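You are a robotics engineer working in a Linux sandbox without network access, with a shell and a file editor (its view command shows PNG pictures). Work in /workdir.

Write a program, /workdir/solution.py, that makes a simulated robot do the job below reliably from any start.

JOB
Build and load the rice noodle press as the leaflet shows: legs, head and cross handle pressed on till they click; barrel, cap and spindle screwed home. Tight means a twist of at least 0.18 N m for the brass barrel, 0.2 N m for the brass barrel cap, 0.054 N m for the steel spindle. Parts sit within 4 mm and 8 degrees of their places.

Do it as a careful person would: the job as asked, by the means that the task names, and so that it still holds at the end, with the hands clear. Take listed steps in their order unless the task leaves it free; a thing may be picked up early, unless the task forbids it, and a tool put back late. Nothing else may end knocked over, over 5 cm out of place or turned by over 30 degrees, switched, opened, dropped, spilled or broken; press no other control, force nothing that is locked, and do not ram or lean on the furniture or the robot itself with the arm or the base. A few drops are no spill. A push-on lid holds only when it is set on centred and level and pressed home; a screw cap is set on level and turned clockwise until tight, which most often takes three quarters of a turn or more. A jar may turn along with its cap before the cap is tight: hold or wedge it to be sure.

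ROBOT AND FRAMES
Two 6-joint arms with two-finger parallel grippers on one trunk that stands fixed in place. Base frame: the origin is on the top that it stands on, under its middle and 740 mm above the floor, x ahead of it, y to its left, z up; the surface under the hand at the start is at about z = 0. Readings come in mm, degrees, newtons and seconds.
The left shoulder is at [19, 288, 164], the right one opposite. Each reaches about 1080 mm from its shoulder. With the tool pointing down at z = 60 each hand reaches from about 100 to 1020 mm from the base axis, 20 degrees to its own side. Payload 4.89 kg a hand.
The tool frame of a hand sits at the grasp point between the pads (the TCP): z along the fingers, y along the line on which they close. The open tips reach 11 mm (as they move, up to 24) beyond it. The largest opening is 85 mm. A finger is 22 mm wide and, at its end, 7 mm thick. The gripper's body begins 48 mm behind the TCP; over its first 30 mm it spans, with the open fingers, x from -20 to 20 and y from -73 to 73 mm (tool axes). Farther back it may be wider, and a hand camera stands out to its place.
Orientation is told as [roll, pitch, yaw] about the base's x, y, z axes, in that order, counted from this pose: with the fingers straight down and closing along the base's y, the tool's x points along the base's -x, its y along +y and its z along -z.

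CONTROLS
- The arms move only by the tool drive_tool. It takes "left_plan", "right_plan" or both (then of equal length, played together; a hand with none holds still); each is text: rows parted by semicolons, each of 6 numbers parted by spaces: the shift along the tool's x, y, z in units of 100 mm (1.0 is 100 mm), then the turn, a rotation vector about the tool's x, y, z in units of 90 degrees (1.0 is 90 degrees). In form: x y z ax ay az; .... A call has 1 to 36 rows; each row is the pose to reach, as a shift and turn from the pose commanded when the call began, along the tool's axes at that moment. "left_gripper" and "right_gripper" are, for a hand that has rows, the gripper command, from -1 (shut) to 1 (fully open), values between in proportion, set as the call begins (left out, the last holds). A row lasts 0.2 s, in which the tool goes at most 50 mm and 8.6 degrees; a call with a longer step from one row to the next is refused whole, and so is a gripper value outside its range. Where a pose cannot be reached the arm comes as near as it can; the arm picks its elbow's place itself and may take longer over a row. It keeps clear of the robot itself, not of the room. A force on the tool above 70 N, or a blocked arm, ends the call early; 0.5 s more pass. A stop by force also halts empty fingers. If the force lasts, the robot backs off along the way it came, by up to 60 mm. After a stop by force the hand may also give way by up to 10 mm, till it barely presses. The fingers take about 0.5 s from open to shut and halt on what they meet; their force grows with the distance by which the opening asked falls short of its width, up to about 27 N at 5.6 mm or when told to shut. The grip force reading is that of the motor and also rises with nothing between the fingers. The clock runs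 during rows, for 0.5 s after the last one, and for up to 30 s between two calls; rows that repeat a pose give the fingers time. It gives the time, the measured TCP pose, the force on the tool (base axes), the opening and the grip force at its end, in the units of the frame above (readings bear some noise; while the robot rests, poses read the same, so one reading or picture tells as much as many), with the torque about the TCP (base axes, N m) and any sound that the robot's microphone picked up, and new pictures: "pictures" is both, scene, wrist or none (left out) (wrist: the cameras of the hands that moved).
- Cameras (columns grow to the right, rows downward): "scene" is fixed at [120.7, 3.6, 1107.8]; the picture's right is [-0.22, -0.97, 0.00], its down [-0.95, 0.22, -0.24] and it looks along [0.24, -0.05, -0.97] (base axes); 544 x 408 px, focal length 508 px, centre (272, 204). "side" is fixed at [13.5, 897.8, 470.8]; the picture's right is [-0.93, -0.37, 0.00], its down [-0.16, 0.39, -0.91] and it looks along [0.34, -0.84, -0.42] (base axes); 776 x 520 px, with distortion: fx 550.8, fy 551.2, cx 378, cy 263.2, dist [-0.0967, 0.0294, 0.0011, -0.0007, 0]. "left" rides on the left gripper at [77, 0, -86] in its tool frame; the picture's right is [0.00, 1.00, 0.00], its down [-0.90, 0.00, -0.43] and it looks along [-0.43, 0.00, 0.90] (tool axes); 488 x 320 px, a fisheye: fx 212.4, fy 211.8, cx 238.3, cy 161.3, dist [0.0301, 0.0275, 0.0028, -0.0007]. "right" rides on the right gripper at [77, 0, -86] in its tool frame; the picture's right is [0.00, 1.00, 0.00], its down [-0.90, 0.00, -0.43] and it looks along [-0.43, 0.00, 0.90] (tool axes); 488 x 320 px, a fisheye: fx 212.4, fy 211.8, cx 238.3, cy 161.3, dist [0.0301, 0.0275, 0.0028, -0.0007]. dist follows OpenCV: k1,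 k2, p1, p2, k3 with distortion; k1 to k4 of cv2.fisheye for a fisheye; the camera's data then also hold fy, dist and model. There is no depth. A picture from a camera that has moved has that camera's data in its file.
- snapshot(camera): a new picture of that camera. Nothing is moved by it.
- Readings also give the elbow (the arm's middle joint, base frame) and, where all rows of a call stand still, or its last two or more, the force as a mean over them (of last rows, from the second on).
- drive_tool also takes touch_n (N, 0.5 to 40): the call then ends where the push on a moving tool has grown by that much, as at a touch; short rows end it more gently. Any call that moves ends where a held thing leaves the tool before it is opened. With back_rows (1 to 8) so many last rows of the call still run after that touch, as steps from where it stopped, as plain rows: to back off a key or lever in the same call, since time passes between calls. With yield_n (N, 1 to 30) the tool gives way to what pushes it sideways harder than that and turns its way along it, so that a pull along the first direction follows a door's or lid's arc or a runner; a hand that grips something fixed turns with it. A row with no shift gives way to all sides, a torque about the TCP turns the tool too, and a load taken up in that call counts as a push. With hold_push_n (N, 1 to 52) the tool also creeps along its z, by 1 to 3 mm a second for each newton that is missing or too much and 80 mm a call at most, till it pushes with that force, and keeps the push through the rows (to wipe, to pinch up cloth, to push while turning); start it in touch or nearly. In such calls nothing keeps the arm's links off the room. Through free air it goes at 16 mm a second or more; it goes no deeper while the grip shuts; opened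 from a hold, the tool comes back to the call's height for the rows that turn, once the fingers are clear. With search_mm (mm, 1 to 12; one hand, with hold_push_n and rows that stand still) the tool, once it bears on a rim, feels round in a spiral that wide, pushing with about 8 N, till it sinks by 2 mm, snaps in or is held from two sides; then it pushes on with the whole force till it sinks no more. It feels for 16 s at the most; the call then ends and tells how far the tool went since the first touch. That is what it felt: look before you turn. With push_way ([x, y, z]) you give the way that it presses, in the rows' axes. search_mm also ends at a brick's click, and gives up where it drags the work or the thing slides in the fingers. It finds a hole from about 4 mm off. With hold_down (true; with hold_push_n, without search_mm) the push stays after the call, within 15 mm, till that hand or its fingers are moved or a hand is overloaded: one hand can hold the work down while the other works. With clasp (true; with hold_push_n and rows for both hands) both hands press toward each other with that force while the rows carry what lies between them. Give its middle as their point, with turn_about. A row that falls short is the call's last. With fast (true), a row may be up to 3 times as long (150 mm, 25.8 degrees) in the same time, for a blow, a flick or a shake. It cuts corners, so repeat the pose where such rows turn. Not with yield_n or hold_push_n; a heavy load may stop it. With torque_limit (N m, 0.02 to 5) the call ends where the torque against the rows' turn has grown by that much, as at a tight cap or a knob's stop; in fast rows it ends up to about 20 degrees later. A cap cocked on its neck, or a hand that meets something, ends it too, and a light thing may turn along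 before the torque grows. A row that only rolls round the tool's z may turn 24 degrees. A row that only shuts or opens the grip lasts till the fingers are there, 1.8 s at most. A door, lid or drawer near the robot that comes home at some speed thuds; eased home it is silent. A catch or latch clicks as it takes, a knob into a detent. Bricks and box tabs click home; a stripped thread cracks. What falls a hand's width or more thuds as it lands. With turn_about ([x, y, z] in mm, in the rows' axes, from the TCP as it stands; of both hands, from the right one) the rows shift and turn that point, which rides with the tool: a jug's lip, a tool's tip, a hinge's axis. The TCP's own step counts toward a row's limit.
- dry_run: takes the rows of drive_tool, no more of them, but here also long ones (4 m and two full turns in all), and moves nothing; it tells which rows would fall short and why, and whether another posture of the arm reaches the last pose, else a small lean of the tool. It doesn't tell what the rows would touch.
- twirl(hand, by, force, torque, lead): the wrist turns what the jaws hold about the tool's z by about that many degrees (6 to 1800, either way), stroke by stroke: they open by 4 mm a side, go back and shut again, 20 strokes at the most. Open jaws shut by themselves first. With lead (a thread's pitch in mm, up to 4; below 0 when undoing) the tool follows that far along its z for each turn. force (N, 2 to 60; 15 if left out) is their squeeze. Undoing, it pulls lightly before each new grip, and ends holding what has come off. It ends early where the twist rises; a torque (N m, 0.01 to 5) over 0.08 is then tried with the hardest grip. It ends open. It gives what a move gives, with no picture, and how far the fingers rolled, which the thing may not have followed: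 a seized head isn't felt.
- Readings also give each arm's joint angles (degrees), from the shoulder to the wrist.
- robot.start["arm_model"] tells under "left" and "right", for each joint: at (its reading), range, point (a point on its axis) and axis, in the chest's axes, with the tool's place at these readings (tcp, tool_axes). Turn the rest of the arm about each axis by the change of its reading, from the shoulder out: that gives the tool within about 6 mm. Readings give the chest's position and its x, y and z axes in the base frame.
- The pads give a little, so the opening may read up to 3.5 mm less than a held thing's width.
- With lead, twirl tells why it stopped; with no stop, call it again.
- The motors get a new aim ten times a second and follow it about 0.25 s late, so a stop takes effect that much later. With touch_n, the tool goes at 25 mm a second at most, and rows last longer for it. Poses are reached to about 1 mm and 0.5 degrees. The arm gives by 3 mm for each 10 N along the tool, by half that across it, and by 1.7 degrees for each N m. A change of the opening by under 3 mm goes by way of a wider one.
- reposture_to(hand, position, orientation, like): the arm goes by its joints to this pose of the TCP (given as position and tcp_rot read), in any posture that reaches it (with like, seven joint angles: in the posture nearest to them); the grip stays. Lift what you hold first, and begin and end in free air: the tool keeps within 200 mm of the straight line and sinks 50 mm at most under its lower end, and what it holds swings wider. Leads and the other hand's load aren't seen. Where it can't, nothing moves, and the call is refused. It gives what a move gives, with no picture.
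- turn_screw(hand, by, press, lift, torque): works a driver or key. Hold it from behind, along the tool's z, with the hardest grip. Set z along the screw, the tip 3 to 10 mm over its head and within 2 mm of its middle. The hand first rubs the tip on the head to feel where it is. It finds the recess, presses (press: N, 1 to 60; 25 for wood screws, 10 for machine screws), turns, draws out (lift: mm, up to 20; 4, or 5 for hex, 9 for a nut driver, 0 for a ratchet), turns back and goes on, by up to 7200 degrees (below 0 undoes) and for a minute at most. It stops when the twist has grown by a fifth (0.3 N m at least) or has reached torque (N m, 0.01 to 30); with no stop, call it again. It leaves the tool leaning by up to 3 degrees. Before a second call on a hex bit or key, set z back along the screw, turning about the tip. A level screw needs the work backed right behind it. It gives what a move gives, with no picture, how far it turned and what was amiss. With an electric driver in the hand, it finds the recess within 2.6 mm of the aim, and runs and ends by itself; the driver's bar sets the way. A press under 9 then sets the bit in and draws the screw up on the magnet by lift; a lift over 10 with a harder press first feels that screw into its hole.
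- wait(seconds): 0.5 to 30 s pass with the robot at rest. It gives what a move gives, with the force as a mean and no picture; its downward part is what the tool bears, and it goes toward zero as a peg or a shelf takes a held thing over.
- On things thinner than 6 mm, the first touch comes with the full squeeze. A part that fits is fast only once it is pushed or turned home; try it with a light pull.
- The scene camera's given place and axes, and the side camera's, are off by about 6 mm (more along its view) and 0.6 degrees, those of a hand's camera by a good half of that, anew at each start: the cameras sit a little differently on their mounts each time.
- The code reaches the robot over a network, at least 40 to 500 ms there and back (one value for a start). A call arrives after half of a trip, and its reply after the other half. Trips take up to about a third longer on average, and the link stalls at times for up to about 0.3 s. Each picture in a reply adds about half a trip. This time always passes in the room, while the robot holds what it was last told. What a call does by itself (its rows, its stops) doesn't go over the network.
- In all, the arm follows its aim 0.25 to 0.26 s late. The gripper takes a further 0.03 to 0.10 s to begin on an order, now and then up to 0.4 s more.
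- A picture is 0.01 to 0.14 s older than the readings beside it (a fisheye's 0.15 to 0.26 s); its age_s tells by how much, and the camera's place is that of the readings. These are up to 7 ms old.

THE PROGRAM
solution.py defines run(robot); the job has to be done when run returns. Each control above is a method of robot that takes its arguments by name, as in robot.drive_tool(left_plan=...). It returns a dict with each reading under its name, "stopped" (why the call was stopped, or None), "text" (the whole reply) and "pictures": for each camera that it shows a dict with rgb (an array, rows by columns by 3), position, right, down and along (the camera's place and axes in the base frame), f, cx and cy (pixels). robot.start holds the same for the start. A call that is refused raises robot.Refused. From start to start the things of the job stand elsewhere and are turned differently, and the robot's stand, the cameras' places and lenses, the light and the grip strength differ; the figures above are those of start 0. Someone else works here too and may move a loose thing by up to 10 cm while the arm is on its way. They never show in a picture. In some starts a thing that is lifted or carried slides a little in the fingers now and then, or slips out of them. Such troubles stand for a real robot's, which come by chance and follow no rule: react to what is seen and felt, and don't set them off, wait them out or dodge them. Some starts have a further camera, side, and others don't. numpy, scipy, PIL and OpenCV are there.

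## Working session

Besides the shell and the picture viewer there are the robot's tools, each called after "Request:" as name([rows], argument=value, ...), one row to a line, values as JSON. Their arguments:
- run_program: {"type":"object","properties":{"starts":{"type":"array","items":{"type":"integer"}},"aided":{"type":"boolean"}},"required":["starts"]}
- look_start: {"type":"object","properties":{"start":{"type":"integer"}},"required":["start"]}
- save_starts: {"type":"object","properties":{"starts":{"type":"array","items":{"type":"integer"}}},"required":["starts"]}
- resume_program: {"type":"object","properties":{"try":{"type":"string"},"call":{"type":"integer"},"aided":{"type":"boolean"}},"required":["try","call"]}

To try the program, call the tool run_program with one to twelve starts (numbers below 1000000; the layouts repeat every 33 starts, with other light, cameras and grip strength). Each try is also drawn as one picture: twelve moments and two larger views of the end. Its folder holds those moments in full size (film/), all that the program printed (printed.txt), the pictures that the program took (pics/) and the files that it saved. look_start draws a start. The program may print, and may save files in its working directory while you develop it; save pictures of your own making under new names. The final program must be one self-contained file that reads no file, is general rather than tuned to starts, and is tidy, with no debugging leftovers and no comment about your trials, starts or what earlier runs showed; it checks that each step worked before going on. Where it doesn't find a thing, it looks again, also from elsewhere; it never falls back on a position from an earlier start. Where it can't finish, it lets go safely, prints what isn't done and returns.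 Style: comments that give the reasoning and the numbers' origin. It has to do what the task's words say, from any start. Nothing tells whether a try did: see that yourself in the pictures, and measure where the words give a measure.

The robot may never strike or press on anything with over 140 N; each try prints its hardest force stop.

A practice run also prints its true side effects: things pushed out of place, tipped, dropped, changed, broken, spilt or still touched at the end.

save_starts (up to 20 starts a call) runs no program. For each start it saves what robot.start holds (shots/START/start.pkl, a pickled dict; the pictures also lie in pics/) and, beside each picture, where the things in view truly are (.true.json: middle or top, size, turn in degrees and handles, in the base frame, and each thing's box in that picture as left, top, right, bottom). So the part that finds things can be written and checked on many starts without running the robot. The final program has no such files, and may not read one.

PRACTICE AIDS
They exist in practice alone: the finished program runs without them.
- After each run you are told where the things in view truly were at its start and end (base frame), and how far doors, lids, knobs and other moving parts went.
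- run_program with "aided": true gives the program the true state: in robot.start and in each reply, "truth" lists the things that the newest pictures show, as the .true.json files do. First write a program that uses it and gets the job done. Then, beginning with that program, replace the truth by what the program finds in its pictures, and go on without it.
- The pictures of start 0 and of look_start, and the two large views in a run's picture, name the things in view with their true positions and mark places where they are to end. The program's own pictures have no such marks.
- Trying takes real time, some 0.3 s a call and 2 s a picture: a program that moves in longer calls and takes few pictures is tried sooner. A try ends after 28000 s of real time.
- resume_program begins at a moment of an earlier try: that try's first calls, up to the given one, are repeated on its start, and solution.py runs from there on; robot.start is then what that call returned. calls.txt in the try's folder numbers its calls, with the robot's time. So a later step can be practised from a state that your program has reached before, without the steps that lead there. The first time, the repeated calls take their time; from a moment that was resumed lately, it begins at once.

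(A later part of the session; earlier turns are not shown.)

Request:
run_program(starts=[1012,1013,1014,1015,1016,1017,1018,1019,1020,1021,1022,1023])

```text
start 1012: the program ran to its end; ended at 1039 s after 512 calls; force stops 0; side effects: none; picture: runs/043_start1012/film.png
truly, at the start (base frame, mm): noodle press base middle [319.0, -76.0, 11.0], turned -83.0 degrees; noodle dish middle [331.0, 140.0, 21.0], turned 77.0 degrees; pierced brass disc middle [234.0, -264.0, 23.0], turned -82.0 degrees; rice dough roll middle [251.0, -392.0, 29.0], turned 29.0 degrees; wooden piston middle [211.0, -463.0, 22.0], turned -61.0 degrees; steel leg middle [421.0, 275.0, 50.0], turned -97.0 degrees; steel leg middle [413.0, 206.0, 50.0], turned -97.0 degrees; steel leg middle [404.0, 136.0, 50.0], turned -97.0 degrees; three-armed press head middle [468.0, 385.0, 20.0], turned -20.0 degrees; brass barrel middle [138.0, -297.0, 34.0], turned -100.0 degrees; brass barrel cap middle [493.0, -431.0, 19.0], turned 146.0 degrees; steel spindle middle [391.0, -392.0, 44.0], turned -18.0 degrees; cross handle middle [338.0, -396.0, 27.0], turned -82.0 degrees; press barrel board middle [335.0, -341.0, 17.0], turned -82.0 degrees; noodle press leaflet middle [630.0, -96.0, 133.0], turned -85.0 degrees; press frame board middle [326.0, 237.0, 12.0], turned -97.0 degrees
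truly, at the end (base frame, mm): noodle press base middle [319.0, -76.0, 11.0], turned -83.0 degrees; noodle dish middle [317.0, -75.0, 19.0], turned 55.0 degrees; pierced brass disc middle [318.0, -75.0, 83.0], turned -89.0 degrees; rice dough roll middle [317.0, -75.0, 103.0], turned 41.0 degrees; wooden piston middle [317.0, -75.0, 133.0], turned -40.0 degrees; steel leg middle [290.0, -142.0, 47.0], turned -134.0 degrees; steel leg middle [276.0, -18.0, 47.0], turned -112.0 degrees; steel leg middle [390.0, -68.0, 47.0], turned -114.0 degrees; three-armed press head middle [336.0, -74.0, 85.0], turned -84.0 degrees; brass barrel middle [319.0, -76.0, 120.0], turned -130.0 degrees; brass barrel cap middle [319.0, -76.0, 156.0], turned 176.0 degrees; steel spindle middle [319.0, -76.0, 179.0], turned 18.0 degrees; cross handle middle [319.0, -76.0, 209.0], turned -28.0 degrees

start 1013: the program ran to its end; ended at 1017 s after 519 calls; force stops 0; side effects: none; picture: runs/043_start1013/film.png
truly, at the start (base frame, mm): noodle press base middle [342.0, 34.0, 11.0], turned -93.0 degrees; noodle dish middle [194.0, 281.0, 19.0], turned 154.0 degrees; pierced brass disc middle [247.0, -161.0, 23.0], turned -85.0 degrees; rice dough roll middle [186.0, -185.0, 17.0], turned 79.0 degrees; wooden piston middle [206.0, -266.0, 21.0], turned -34.0 degrees; steel leg middle [425.0, 374.0, 50.0], turned -91.0 degrees; steel leg middle [424.0, 304.0, 50.0], turned -91.0 degrees; steel leg middle [423.0, 234.0, 50.0], turned -91.0 degrees; three-armed press head middle [295.0, 448.0, 24.0], turned -76.0 degrees; brass barrel middle [392.0, -152.0, 46.0], turned -56.0 degrees; brass barrel cap middle [415.0, -358.0, 23.0], turned -75.0 degrees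; steel spindle middle [460.0, -223.0, 44.0], turned 173.0 degrees; cross handle middle [344.0, -299.0, 27.0], turned -85.0 degrees; noodle press leaflet middle [584.0, 143.0, 133.0], turned -90.0 degrees; press barrel board middle [345.0, -244.0, 17.0], turned -85.0 degrees; press frame board middle [334.0, 325.0, 12.0], turned -91.0 degrees
truly, at the end (base frame, mm): noodle press base middle [342.0, 34.0, 11.0], turned -93.0 degrees; noodle dish middle [343.0, 36.0, 19.0], turned -170.0 degrees; pierced brass disc middle [342.0, 33.0, 83.0], turned -82.0 degrees; rice dough roll middle [343.0, 33.0, 103.0], turned 87.0 degrees; wooden piston middle [342.0, 35.0, 133.0], turned -16.0 degrees; steel leg middle [304.0, -26.0, 47.0], turned -128.0 degrees; steel leg middle [309.0, 98.0, 47.0], turned -115.0 degrees; steel leg middle [414.0, 31.0, 47.0], turned -101.0 degrees; three-armed press head middle [360.0, 33.0, 85.0], turned -93.0 degrees; brass barrel middle [342.0, 34.0, 120.0], turned -60.0 degrees; brass barrel cap middle [342.0, 34.0, 156.0], turned -48.0 degrees; steel spindle middle [342.0, 34.0, 179.0], turned -154.0 degrees; cross handle middle [342.0, 34.0, 209.0], turned -93.0 degrees

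start 1014: the program ran to its end; ended at 1193 s after 575 calls; force stops 0; side effects: none; picture: runs/043_start1014/film.png
truly, at the start (base frame, mm): noodle press base middle [339.0, 20.0, 11.0], turned -84.0 degrees; noodle dish middle [219.0, 230.0, 21.0], turned 18.0 degrees; pierced brass disc middle [238.0, -150.0, 23.0], turned -90.0 degrees; rice dough roll middle [250.0, -354.0, 29.0], turned -163.0 degrees; wooden piston middle [165.0, -288.0, 13.0], turned -48.0 degrees; steel leg middle [420.0, 379.0, 50.0], turned -91.0 degrees; steel leg middle [419.0, 309.0, 50.0], turned -91.0 degrees; steel leg middle [418.0, 239.0, 50.0], turned -91.0 degrees; three-armed press head middle [212.0, 410.0, 26.0], turned -63.0 degrees; brass barrel middle [401.0, -431.0, 25.0], turned -2.0 degrees; brass barrel cap middle [453.0, -153.0, 23.0], turned -143.0 degrees; steel spindle middle [161.0, -218.0, 32.0], turned -154.0 degrees; cross handle middle [323.0, -295.0, 27.0], turned -90.0 degrees; noodle press leaflet middle [636.0, -90.0, 133.0], turned -92.0 degrees; press barrel board middle [328.0, -240.0, 17.0], turned -90.0 degrees
truly, at the end (base frame, mm): noodle press base middle [339.0, 21.0, 11.0], turned -84.0 degrees; noodle dish middle [339.0, 19.0, 19.0], turned -2.0 degrees; pierced brass disc middle [339.0, 20.0, 83.0], turned -88.0 degrees; rice dough roll middle [337.0, 20.0, 103.0], turned -156.0 degrees; wooden piston middle [339.0, 22.0, 133.0], turned -39.0 degrees; steel leg middle [309.0, -45.0, 47.0], turned -146.0 degrees; steel leg middle [297.0, 79.0, 47.0], turned -106.0 degrees; steel leg middle [410.0, 28.0, 47.0], turned -26.0 degrees; three-armed press head middle [357.0, 22.0, 85.0], turned -85.0 degrees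; brass barrel middle [339.0, 21.0, 120.0], turned 35.0 degrees; brass barrel cap middle [339.0, 21.0, 156.0], turned -147.0 degrees; steel spindle middle [339.0, 21.0, 179.0], turned -174.0 degrees; cross handle middle [339.0, 21.0, 209.0], turned -85.0 degrees

start 1015: the program ran to its end; ended at 1143 s after 504 calls; force stops 0; side effects: none; picture: runs/043_start1015/film.png
truly, at the start (base frame, mm): noodle press base middle [270.0, 12.0, 11.0], turned -92.0 degrees; noodle dish middle [96.0, 235.0, 9.0], turned -15.0 degrees; pierced brass disc middle [188.0, -150.0, 23.0], turned -90.0 degrees; rice dough roll middle [156.0, -226.0, 29.0], turned 24.0 degrees; wooden piston middle [362.0, -244.0, 25.0], turned -161.0 degrees; steel leg middle [370.0, 360.0, 50.0], turned -89.0 degrees; steel leg middle [371.0, 290.0, 50.0], turned -89.0 degrees; steel leg middle [373.0, 220.0, 50.0], turned -89.0 degrees; three-armed press head middle [212.0, 434.0, 24.0], turned 93.0 degrees; brass barrel middle [190.0, -409.0, 34.0], turned 13.0 degrees; brass barrel cap middle [106.0, 87.0, 11.0], turned -97.0 degrees; steel spindle middle [423.0, -74.0, 32.0], turned 60.0 degrees; cross handle middle [273.0, -295.0, 27.0], turned -90.0 degrees; noodle press leaflet middle [590.0, -61.0, 133.0], turned -90.0 degrees; press barrel board middle [278.0, -240.0, 17.0], turned -90.0 degrees
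truly, at the end (base frame, mm): noodle press base middle [270.0, 12.0, 11.0], turned -92.0 degrees; noodle dish middle [270.0, 10.0, 19.0], turned -17.0 degrees; pierced brass disc middle [270.0, 11.0, 83.0], turned -93.0 degrees; rice dough roll middle [272.0, 12.0, 103.0], turned -34.0 degrees; wooden piston middle [270.0, 11.0, 133.0], turned -168.0 degrees; steel leg middle [232.0, -49.0, 47.0], turned -137.0 degrees; steel leg middle [236.0, 75.0, 47.0], turned -118.0 degrees; steel leg middle [342.0, 9.0, 47.0], turned -104.0 degrees; three-armed press head middle [262.0, 28.0, 85.0], turned 28.0 degrees; brass barrel middle [270.0, 12.0, 120.0], turned -9.0 degrees; brass barrel cap middle [270.0, 12.0, 156.0], turned -143.0 degrees; steel spindle middle [270.0, 12.0, 179.0], turned 73.0 degrees; cross handle middle [270.0, 12.0, 209.0], turned -92.0 degrees

start 1016: the program ran to its end; ended at 1114 s after 545 calls; force stops 0; side effects: none; picture: runs/043_start1016/film.png
truly, at the start (base frame, mm): noodle press base middle [328.0, 28.0, 11.0], turned -91.0 degrees; noodle dish middle [243.0, 195.0, 21.0], turned 174.0 degrees; pierced brass disc middle [242.0, -128.0, 23.0], turned -90.0 degrees; rice dough roll middle [502.0, -216.0, 18.0], turned -86.0 degrees; wooden piston middle [263.0, -408.0, 13.0], turned -156.0 degrees; steel leg middle [413.0, 350.0, 50.0], turned -88.0 degrees; steel leg middle [416.0, 280.0, 50.0], turned -88.0 degrees; steel leg middle [419.0, 210.0, 50.0], turned -88.0 degrees; three-armed press head middle [236.0, 413.0, 24.0], turned 63.0 degrees; brass barrel middle [138.0, -98.0, 34.0], turned 126.0 degrees; brass barrel cap middle [332.0, -133.0, 23.0], turned -90.0 degrees; steel spindle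 middle [246.0, -187.0, 44.0], turned -74.0 degrees; cross handle middle [327.0, -273.0, 27.0], turned -90.0 degrees; noodle press leaflet middle [615.0, 81.0, 133.0], turned -87.0 degrees; press frame board middle [325.0, 296.0, 12.0], turned -88.0 degrees; press barrel board middle [332.0, -218.0, 17.0], turned -90.0 degrees
truly, at the end (base frame, mm): noodle press base middle [328.0, 29.0, 11.0], turned -91.0 degrees; noodle dish middle [326.0, 29.0, 19.0], turned 159.0 degrees; pierced brass disc middle [327.0, 28.0, 83.0], turned -91.0 degrees; rice dough roll middle [331.0, 29.0, 103.0], turned 101.0 degrees; steel leg middle [291.0, -33.0, 47.0], turned -134.0 degrees; steel leg middle [293.0, 92.0, 47.0], turned -105.0 degrees; steel leg middle [400.0, 27.0, 47.0], turned -102.0 degrees; three-armed press head middle [319.0, 45.0, 85.0], turned 29.0 degrees; brass barrel middle [328.0, 29.0, 120.0], turned 120.0 degrees; brass barrel cap middle [328.0, 29.0, 156.0], turned -75.0 degrees; steel spindle middle [328.0, 29.0, 179.0], turned -60.0 degrees; cross handle middle [328.0, 29.0, 209.0], turned -90.0 degrees

start 1017: the program ran to its end; ended at 2031 s after 838 calls; force stops 0; side effects: none; picture: runs/043_start1017/film.png
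truly, at the start (base frame, mm): noodle press base middle [283.0, 37.0, 11.0], turned -90.0 degrees; noodle dish middle [275.0, 219.0, 21.0], turned -111.0 degrees; pierced brass disc middle [238.0, -150.0, 23.0], turned -90.0 degrees; rice dough roll middle [324.0, -148.0, 29.0], turned -49.0 degrees; wooden piston middle [271.0, -233.0, 25.0], turned -110.0 degrees; steel leg middle [394.0, 369.0, 50.0], turned -85.0 degrees; steel leg middle [400.0, 299.0, 50.0], turned -85.0 degrees; steel leg middle [406.0, 229.0, 50.0], turned -85.0 degrees; three-armed press head middle [319.0, 487.0, 20.0], turned -20.0 degrees; brass barrel middle [435.0, -203.0, 46.0], turned 127.0 degrees; brass barrel cap middle [510.0, -293.0, 11.0], turned 58.0 degrees; steel spindle middle [172.0, -311.0, 32.0], turned 40.0 degrees; cross handle middle [323.0, -295.0, 27.0], turned -90.0 degrees; noodle press leaflet middle [608.0, 82.0, 133.0], turned -88.0 degrees; press frame board middle [309.0, 311.0, 12.0], turned -85.0 degrees; press barrel board middle [328.0, -240.0, 17.0], turned -90.0 degrees
truly, at the end (base frame, mm): noodle press base middle [282.0, 37.0, 11.0], turned -91.0 degrees; noodle dish middle [280.0, 37.0, 19.0], turned -126.0 degrees; pierced brass disc middle [283.0, 37.0, 83.0], turned -91.0 degrees; rice dough roll middle [282.0, 39.0, 103.0], turned -39.0 degrees; wooden piston middle [282.0, 38.0, 133.0], turned -84.0 degrees; steel leg middle [245.0, -25.0, 47.0], turned -129.0 degrees; steel leg middle [247.0, 100.0, 47.0], turned -105.0 degrees; steel leg middle [354.0, 36.0, 47.0], turned -108.0 degrees; three-armed press head middle [300.0, 37.0, 85.0], turned -91.0 degrees; brass barrel middle [282.0, 37.0, 120.0], turned 135.0 degrees; brass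 barrel cap middle [282.0, 37.0, 156.0], turned 99.0 degrees; steel spindle middle [282.0, 37.0, 179.0], turned 40.0 degrees; cross handle middle [282.0, 37.0, 209.0], turned 30.0 degrees
truly, parts that move: brown carton right wall turns from 90 (shut) to 0 (open) degrees: 2 at the start, 2 to 2 on the way, 2 at the end

start 1018: the program ran to its end; ended at 1011 s after 536 calls; force stops 0; side effects: none; picture: runs/043_start1018/film.png
truly, at the start (base frame, mm): noodle press base middle [252.0, 27.0, 11.0], turned -17.0 degrees; noodle dish middle [220.0, 243.0, 21.0], turned 3.0 degrees; pierced brass disc middle [188.0, -150.0, 23.0], turned -90.0 degrees; rice dough roll middle [324.0, -389.0, 22.0], turned 45.0 degrees; wooden piston middle [275.0, -160.0, 25.0], turned 55.0 degrees; steel leg middle [361.0, 362.0, 50.0], turned -92.0 degrees; steel leg middle [359.0, 292.0, 50.0], turned -92.0 degrees; steel leg middle [357.0, 222.0, 50.0], turned -92.0 degrees; three-armed press head middle [231.0, 403.0, 24.0], turned -156.0 degrees; brass barrel middle [388.0, -165.0, 46.0], turned 129.0 degrees; brass barrel cap middle [406.0, -307.0, 23.0], turned 126.0 degrees; steel spindle middle [196.0, -380.0, 32.0], turned 176.0 degrees; cross handle middle [273.0, -295.0, 27.0], turned -90.0 degrees; noodle press leaflet middle [577.0, -60.0, 133.0], turned -91.0 degrees; press barrel board middle [278.0, -240.0, 17.0], turned -90.0 degrees; press frame board middle [270.0, 315.0, 12.0], turned -92.0 degrees
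truly, at the end (base frame, mm): noodle press base middle [252.0, 27.0, 11.0], turned -17.0 degrees; noodle dish middle [252.0, 26.0, 19.0], turned 48.0 degrees; pierced brass disc middle [252.0, 26.0, 83.0], turned -92.0 degrees; rice dough roll middle [253.0, 26.0, 103.0], turned 32.0 degrees; wooden piston middle [252.0, 27.0, 133.0], turned 67.0 degrees; steel leg middle [301.0, -25.0, 47.0], turned -137.0 degrees; steel leg middle [182.0, 11.0, 47.0], turned -131.0 degrees; steel leg middle [273.0, 96.0, 47.0], turned -105.0 degrees; three-armed press head middle [264.0, 14.0, 85.0], turned -137.0 degrees; brass barrel middle [252.0, 27.0, 120.0], turned 125.0 degrees; brass barrel cap middle [252.0, 27.0, 156.0], turned 169.0 degrees; steel spindle middle [252.0, 27.0, 179.0], turned 175.0 degrees; cross handle middle [252.0, 27.0, 209.0], turned -136.0 degrees

start 1019: the program ran to its end; ended at 1041 s after 481 calls; force stops 0; side effects: none; picture: runs/043_start1019/film.png
truly, at the start (base frame, mm): noodle press base middle [258.0, -76.0, 11.0], turned -7.0 degrees; noodle dish middle [235.0, 108.0, 21.0], turned -95.0 degrees; pierced brass disc middle [238.0, -250.0, 23.0], turned -90.0 degrees; rice dough roll middle [169.0, -354.0, 17.0], turned 93.0 degrees; wooden piston middle [164.0, -480.0, 13.0], turned 165.0 degrees; steel leg middle [442.0, 262.0, 50.0], turned -90.0 degrees; steel leg middle [442.0, 192.0, 50.0], turned -90.0 degrees; steel leg middle [443.0, 122.0, 50.0], turned -90.0 degrees; three-armed press head middle [403.0, 384.0, 20.0], turned 37.0 degrees; brass barrel middle [491.0, -350.0, 34.0], turned 96.0 degrees; brass barrel cap middle [431.0, -451.0, 23.0], turned 54.0 degrees; steel spindle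 middle [215.0, -311.0, 44.0], turned 109.0 degrees; cross handle middle [323.0, -395.0, 27.0], turned -90.0 degrees; press barrel board middle [328.0, -340.0, 17.0], turned -90.0 degrees; noodle press leaflet middle [635.0, -41.0, 133.0], turned -96.0 degrees; press frame board middle [352.0, 212.0, 12.0], turned -90.0 degrees
truly, at the end (base frame, mm): noodle press base middle [258.0, -76.0, 11.0], turned -7.0 degrees; noodle dish middle [260.0, -77.0, 19.0], turned -50.0 degrees; pierced brass disc middle [258.0, -77.0, 83.0], turned -87.0 degrees; rice dough roll middle [258.0, -74.0, 103.0], turned 137.0 degrees; wooden piston middle [259.0, -75.0, 133.0], turned 174.0 degrees; steel leg middle [316.0, -120.0, 47.0], turned -111.0 degrees; steel leg middle [192.0, -104.0, 47.0], turned -122.0 degrees; steel leg middle [267.0, -5.0, 47.0], turned -96.0 degrees; three-armed press head middle [261.0, -58.0, 85.0], turned -8.0 degrees; brass barrel middle [258.0, -76.0, 120.0], turned 114.0 degrees; brass barrel cap middle [258.0, -76.0, 156.0], turned 107.0 degrees; steel spindle middle [258.0, -76.0, 179.0], turned 116.0 degrees; cross handle middle [258.0, -76.0, 209.0], turned -127.0 degrees

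start 1020: the program ran to its end; ended at 1233 s after 576 calls; force stops 0; side effects: none; picture: runs/043_start1020/film.png
truly, at the start (base frame, mm): noodle press base middle [288.0, 35.0, 11.0], turned -90.0 degrees; noodle dish middle [325.0, 210.0, 21.0], turned -132.0 degrees; pierced brass disc middle [239.0, -152.0, 23.0], turned -89.0 degrees; rice dough roll middle [442.0, -202.0, 29.0], turned 159.0 degrees; wooden piston middle [479.0, -321.0, 19.0], turned 84.0 degrees; steel leg middle [427.0, 349.0, 50.0], turned -94.0 degrees; steel leg middle [423.0, 279.0, 50.0], turned -94.0 degrees; steel leg middle [418.0, 209.0, 50.0], turned -94.0 degrees; three-armed press head middle [294.0, 442.0, 24.0], turned 137.0 degrees; brass barrel middle [221.0, -400.0, 39.0], turned 4.0 degrees; brass barrel cap middle [152.0, -272.0, 11.0], turned 92.0 degrees; steel spindle middle [474.0, -139.0, 32.0], turned 104.0 degrees; cross handle middle [327.0, -295.0, 27.0], turned -89.0 degrees; noodle press leaflet middle [625.0, 63.0, 133.0], turned -95.0 degrees; press barrel board middle [331.0, -240.0, 17.0], turned -89.0 degrees; press frame board middle [334.0, 305.0, 12.0], turned -94.0 degrees
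truly, at the end (base frame, mm): noodle press base middle [288.0, 36.0, 11.0], turned -90.0 degrees; noodle dish middle [288.0, 38.0, 19.0], turned -132.0 degrees; pierced brass disc middle [288.0, 38.0, 83.0], turned -77.0 degrees; rice dough roll middle [288.0, 36.0, 103.0], turned -174.0 degrees; wooden piston middle [287.0, 37.0, 133.0], turned 122.0 degrees; steel leg middle [360.0, 36.0, 47.0], turned -118.0 degrees; steel leg middle [252.0, -26.0, 47.0], turned -136.0 degrees; steel leg middle [252.0, 99.0, 47.0], turned -106.0 degrees; three-armed press head middle [279.0, 21.0, 85.0], turned 149.0 degrees; brass barrel middle [288.0, 36.0, 120.0], turned 1.0 degrees; brass barrel cap middle [288.0, 36.0, 156.0], turned 90.0 degrees; steel spindle middle [288.0, 36.0, 179.0], turned 119.0 degrees; cross handle middle [288.0, 36.0, 209.0], turned -90.0 degrees

start 1021: the program ran to its end; ended at 936 s after 386 calls; force stops 0; side effects: none; picture: runs/043_start1021/film.png
truly, at the start (base frame, mm): noodle press base middle [296.0, 67.0, 11.0], turned -94.0 degrees; noodle dish middle [491.0, 367.0, 9.0], turned -150.0 degrees; pierced brass disc middle [186.0, -125.0, 23.0], turned -84.0 degrees; rice dough roll middle [399.0, -314.0, 29.0], turned 162.0 degrees; wooden piston middle [186.0, -378.0, 13.0], turned -50.0 degrees; steel leg middle [395.0, 397.0, 50.0], turned -94.0 degrees; steel leg middle [391.0, 327.0, 50.0], turned -94.0 degrees; steel leg middle [386.0, 257.0, 50.0], turned -94.0 degrees; three-armed press head middle [279.0, 487.0, 24.0], turned 156.0 degrees; brass barrel middle [92.0, -70.0, 34.0], turned 158.0 degrees; brass barrel cap middle [319.0, -138.0, 23.0], turned -33.0 degrees; steel spindle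 middle [409.0, -73.0, 32.0], turned 103.0 degrees; cross handle middle [285.0, -261.0, 27.0], turned -84.0 degrees; noodle press leaflet middle [597.0, 2.0, 133.0], turned -95.0 degrees; press barrel board middle [284.0, -206.0, 17.0], turned -84.0 degrees; press frame board middle [302.0, 353.0, 12.0], turned -94.0 degrees
truly, at the end (base frame, mm): noodle press base middle [295.0, 68.0, 11.0], turned -94.0 degrees; noodle dish middle [294.0, 68.0, 19.0], turned 165.0 degrees; pierced brass disc middle [348.0, 94.0, 24.0], turned -11.0 degrees; rice dough roll middle [284.0, 64.0, 31.0], turned 170.0 degrees; wooden piston middle [186.0, -378.0, 13.0], turned -50.0 degrees; steel leg middle [255.0, 8.0, 47.0], turned -138.0 degrees; steel leg middle [264.0, 133.0, 47.0], turned -109.0 degrees; steel leg middle [367.0, 62.0, 47.0], turned -91.0 degrees; three-armed press head middle [285.0, 53.0, 85.0], turned 146.0 degrees; brass barrel middle [295.0, 68.0, 120.0], turned -7.0 degrees; brass barrel cap middle [319.0, -138.0, 23.0], turned -33.0 degrees; steel spindle middle [409.0, -73.0, 32.0], turned 103.0 degrees; cross handle middle [285.0, -261.0, 27.0], turned -84.0 degrees
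truly, parts that move: brown carton back top flap turns from 90 (shut) to 0 (open) degrees: 0 at the start, 0 to 0 on the way, 0 at the end; brown carton right bottom flap turns from 90 (shut) to 0 (open) degrees: -0 at the start, -0 to -0 on the way, -0 at the end; brown carton right wall turns from 90 (shut) to 0 (open) degrees: 2 at the start, 2 to 2 on the way, 2 at the end
Not done: the dough is nowhere to be seen. Not yet in the press: dough, piston, cap, spindle, handle.

start 1022: the program ran to its end; ended at 1065 s after 493 calls; force stops 0; side effects: none; picture: runs/043_start1022/film.png
truly, at the start (base frame, mm): noodle press base middle [313.0, 22.0, 11.0], turned -84.0 degrees; noodle dish middle [181.0, 219.0, 16.0], turned -179.0 degrees; pierced brass disc middle [238.0, -150.0, 23.0], turned -90.0 degrees; rice dough roll middle [195.0, -408.0, 17.0], turned 86.0 degrees; wooden piston middle [299.0, -171.0, 25.0], turned 176.0 degrees; steel leg middle [428.0, 355.0, 50.0], turned -92.0 degrees; steel leg middle [425.0, 285.0, 50.0], turned -92.0 degrees; steel leg middle [423.0, 215.0, 50.0], turned -92.0 degrees; three-armed press head middle [234.0, 430.0, 24.0], turned 177.0 degrees; brass barrel middle [149.0, -85.0, 34.0], turned 113.0 degrees; brass barrel cap middle [417.0, -361.0, 23.0], turned 56.0 degrees; steel spindle middle [472.0, -289.0, 32.0], turned -134.0 degrees; cross handle middle [323.0, -295.0, 27.0], turned -90.0 degrees; noodle press leaflet middle [623.0, 71.0, 133.0], turned -89.0 degrees
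truly, at the end (base frame, mm): noodle press base middle [313.0, 22.0, 11.0], turned -84.0 degrees; noodle dish middle [313.0, 23.0, 19.0], turned -150.0 degrees; pierced brass disc middle [313.0, 21.0, 83.0], turned -88.0 degrees; rice dough roll middle [313.0, 21.0, 103.0], turned -45.0 degrees; wooden piston middle [313.0, 22.0, 133.0], turned -174.0 degrees; steel leg middle [284.0, -44.0, 47.0], turned -121.0 degrees; steel leg middle [271.0, 80.0, 47.0], turned -113.0 degrees; steel leg middle [385.0, 29.0, 47.0], turned -95.0 degrees; three-armed press head middle [306.0, 6.0, 85.0], turned 155.0 degrees; brass barrel middle [313.0, 22.0, 120.0], turned 98.0 degrees; brass barrel cap middle [313.0, 22.0, 156.0], turned 90.0 degrees; steel spindle middle [313.0, 22.0, 179.0], turned -99.0 degrees; cross handle middle [313.0, 22.0, 209.0], turned -84.0 degrees

start 1023: the program ran to its end; ended at 883 s after 477 calls; force stops 0; side effects: none; picture: runs/043_start1023/film.png
truly, at the start (base frame, mm): noodle press base middle [320.0, 9.0, 11.0], turned -93.0 degrees; noodle dish middle [230.0, 188.0, 21.0], turned -143.0 degrees; pierced brass disc middle [238.0, -150.0, 23.0], turned -90.0 degrees; rice dough roll middle [428.0, -364.0, 29.0], turned -73.0 degrees; wooden piston middle [168.0, -163.0, 13.0], turned 173.0 degrees; steel leg middle [413.0, 332.0, 50.0], turned -89.0 degrees; steel leg middle [414.0, 262.0, 50.0], turned -89.0 degrees; steel leg middle [414.0, 192.0, 50.0], turned -89.0 degrees; three-armed press head middle [270.0, 386.0, 24.0], turned -118.0 degrees; brass barrel middle [422.0, -219.0, 46.0], turned 165.0 degrees; brass barrel cap middle [246.0, -234.0, 23.0], turned -135.0 degrees; steel spindle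 middle [393.0, -126.0, 44.0], turned 117.0 degrees; cross handle middle [323.0, -295.0, 27.0], turned -90.0 degrees; noodle press leaflet middle [601.0, 89.0, 133.0], turned -92.0 degrees; press barrel board middle [328.0, -240.0, 17.0], turned -90.0 degrees
truly, at the end (base frame, mm): noodle press base middle [319.0, 8.0, 11.0], turned -93.0 degrees; noodle dish middle [318.0, 9.0, 19.0], turned -156.0 degrees; pierced brass disc middle [319.0, 7.0, 83.0], turned -84.0 degrees; rice dough roll middle [317.0, 6.0, 103.0], turned -72.0 degrees; wooden piston middle [319.0, 7.0, 133.0], turned 171.0 degrees; steel leg middle [280.0, -52.0, 47.0], turned -138.0 degrees; steel leg middle [287.0, 73.0, 47.0], turned -106.0 degrees; steel leg middle [391.0, 4.0, 47.0], turned -104.0 degrees; three-armed press head middle [337.0, 7.0, 85.0], turned -94.0 degrees; brass barrel middle [319.0, 8.0, 120.0], turned 174.0 degrees; brass barrel cap middle [319.0, 8.0, 156.0], turned -122.0 degrees; steel spindle middle [319.0, 8.0, 179.0], turned 127.0 degrees; cross handle middle [319.0, 8.0, 209.0], turned -92.0 degrees
```

```bash
cd /workdir && cmp solution.py dev/final_043.py && echo same; ls runs | tail -15; cat runs/043_start1021/printed.txt | tail -30; ls runs/043_start1021/pics | wc -l
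```

```text
same
042_start173
042_start174
042_start175
043_start1012
043_start1013
043_start1014
043_start1015
043_start1016
043_start1017
043_start1018
043_start1019
043_start1020
043_start1021
043_start1022
043_start1023
Not done: the dough is nowhere to be seen. Not yet in the press: dough, piston, cap, spindle, handle.
204
```

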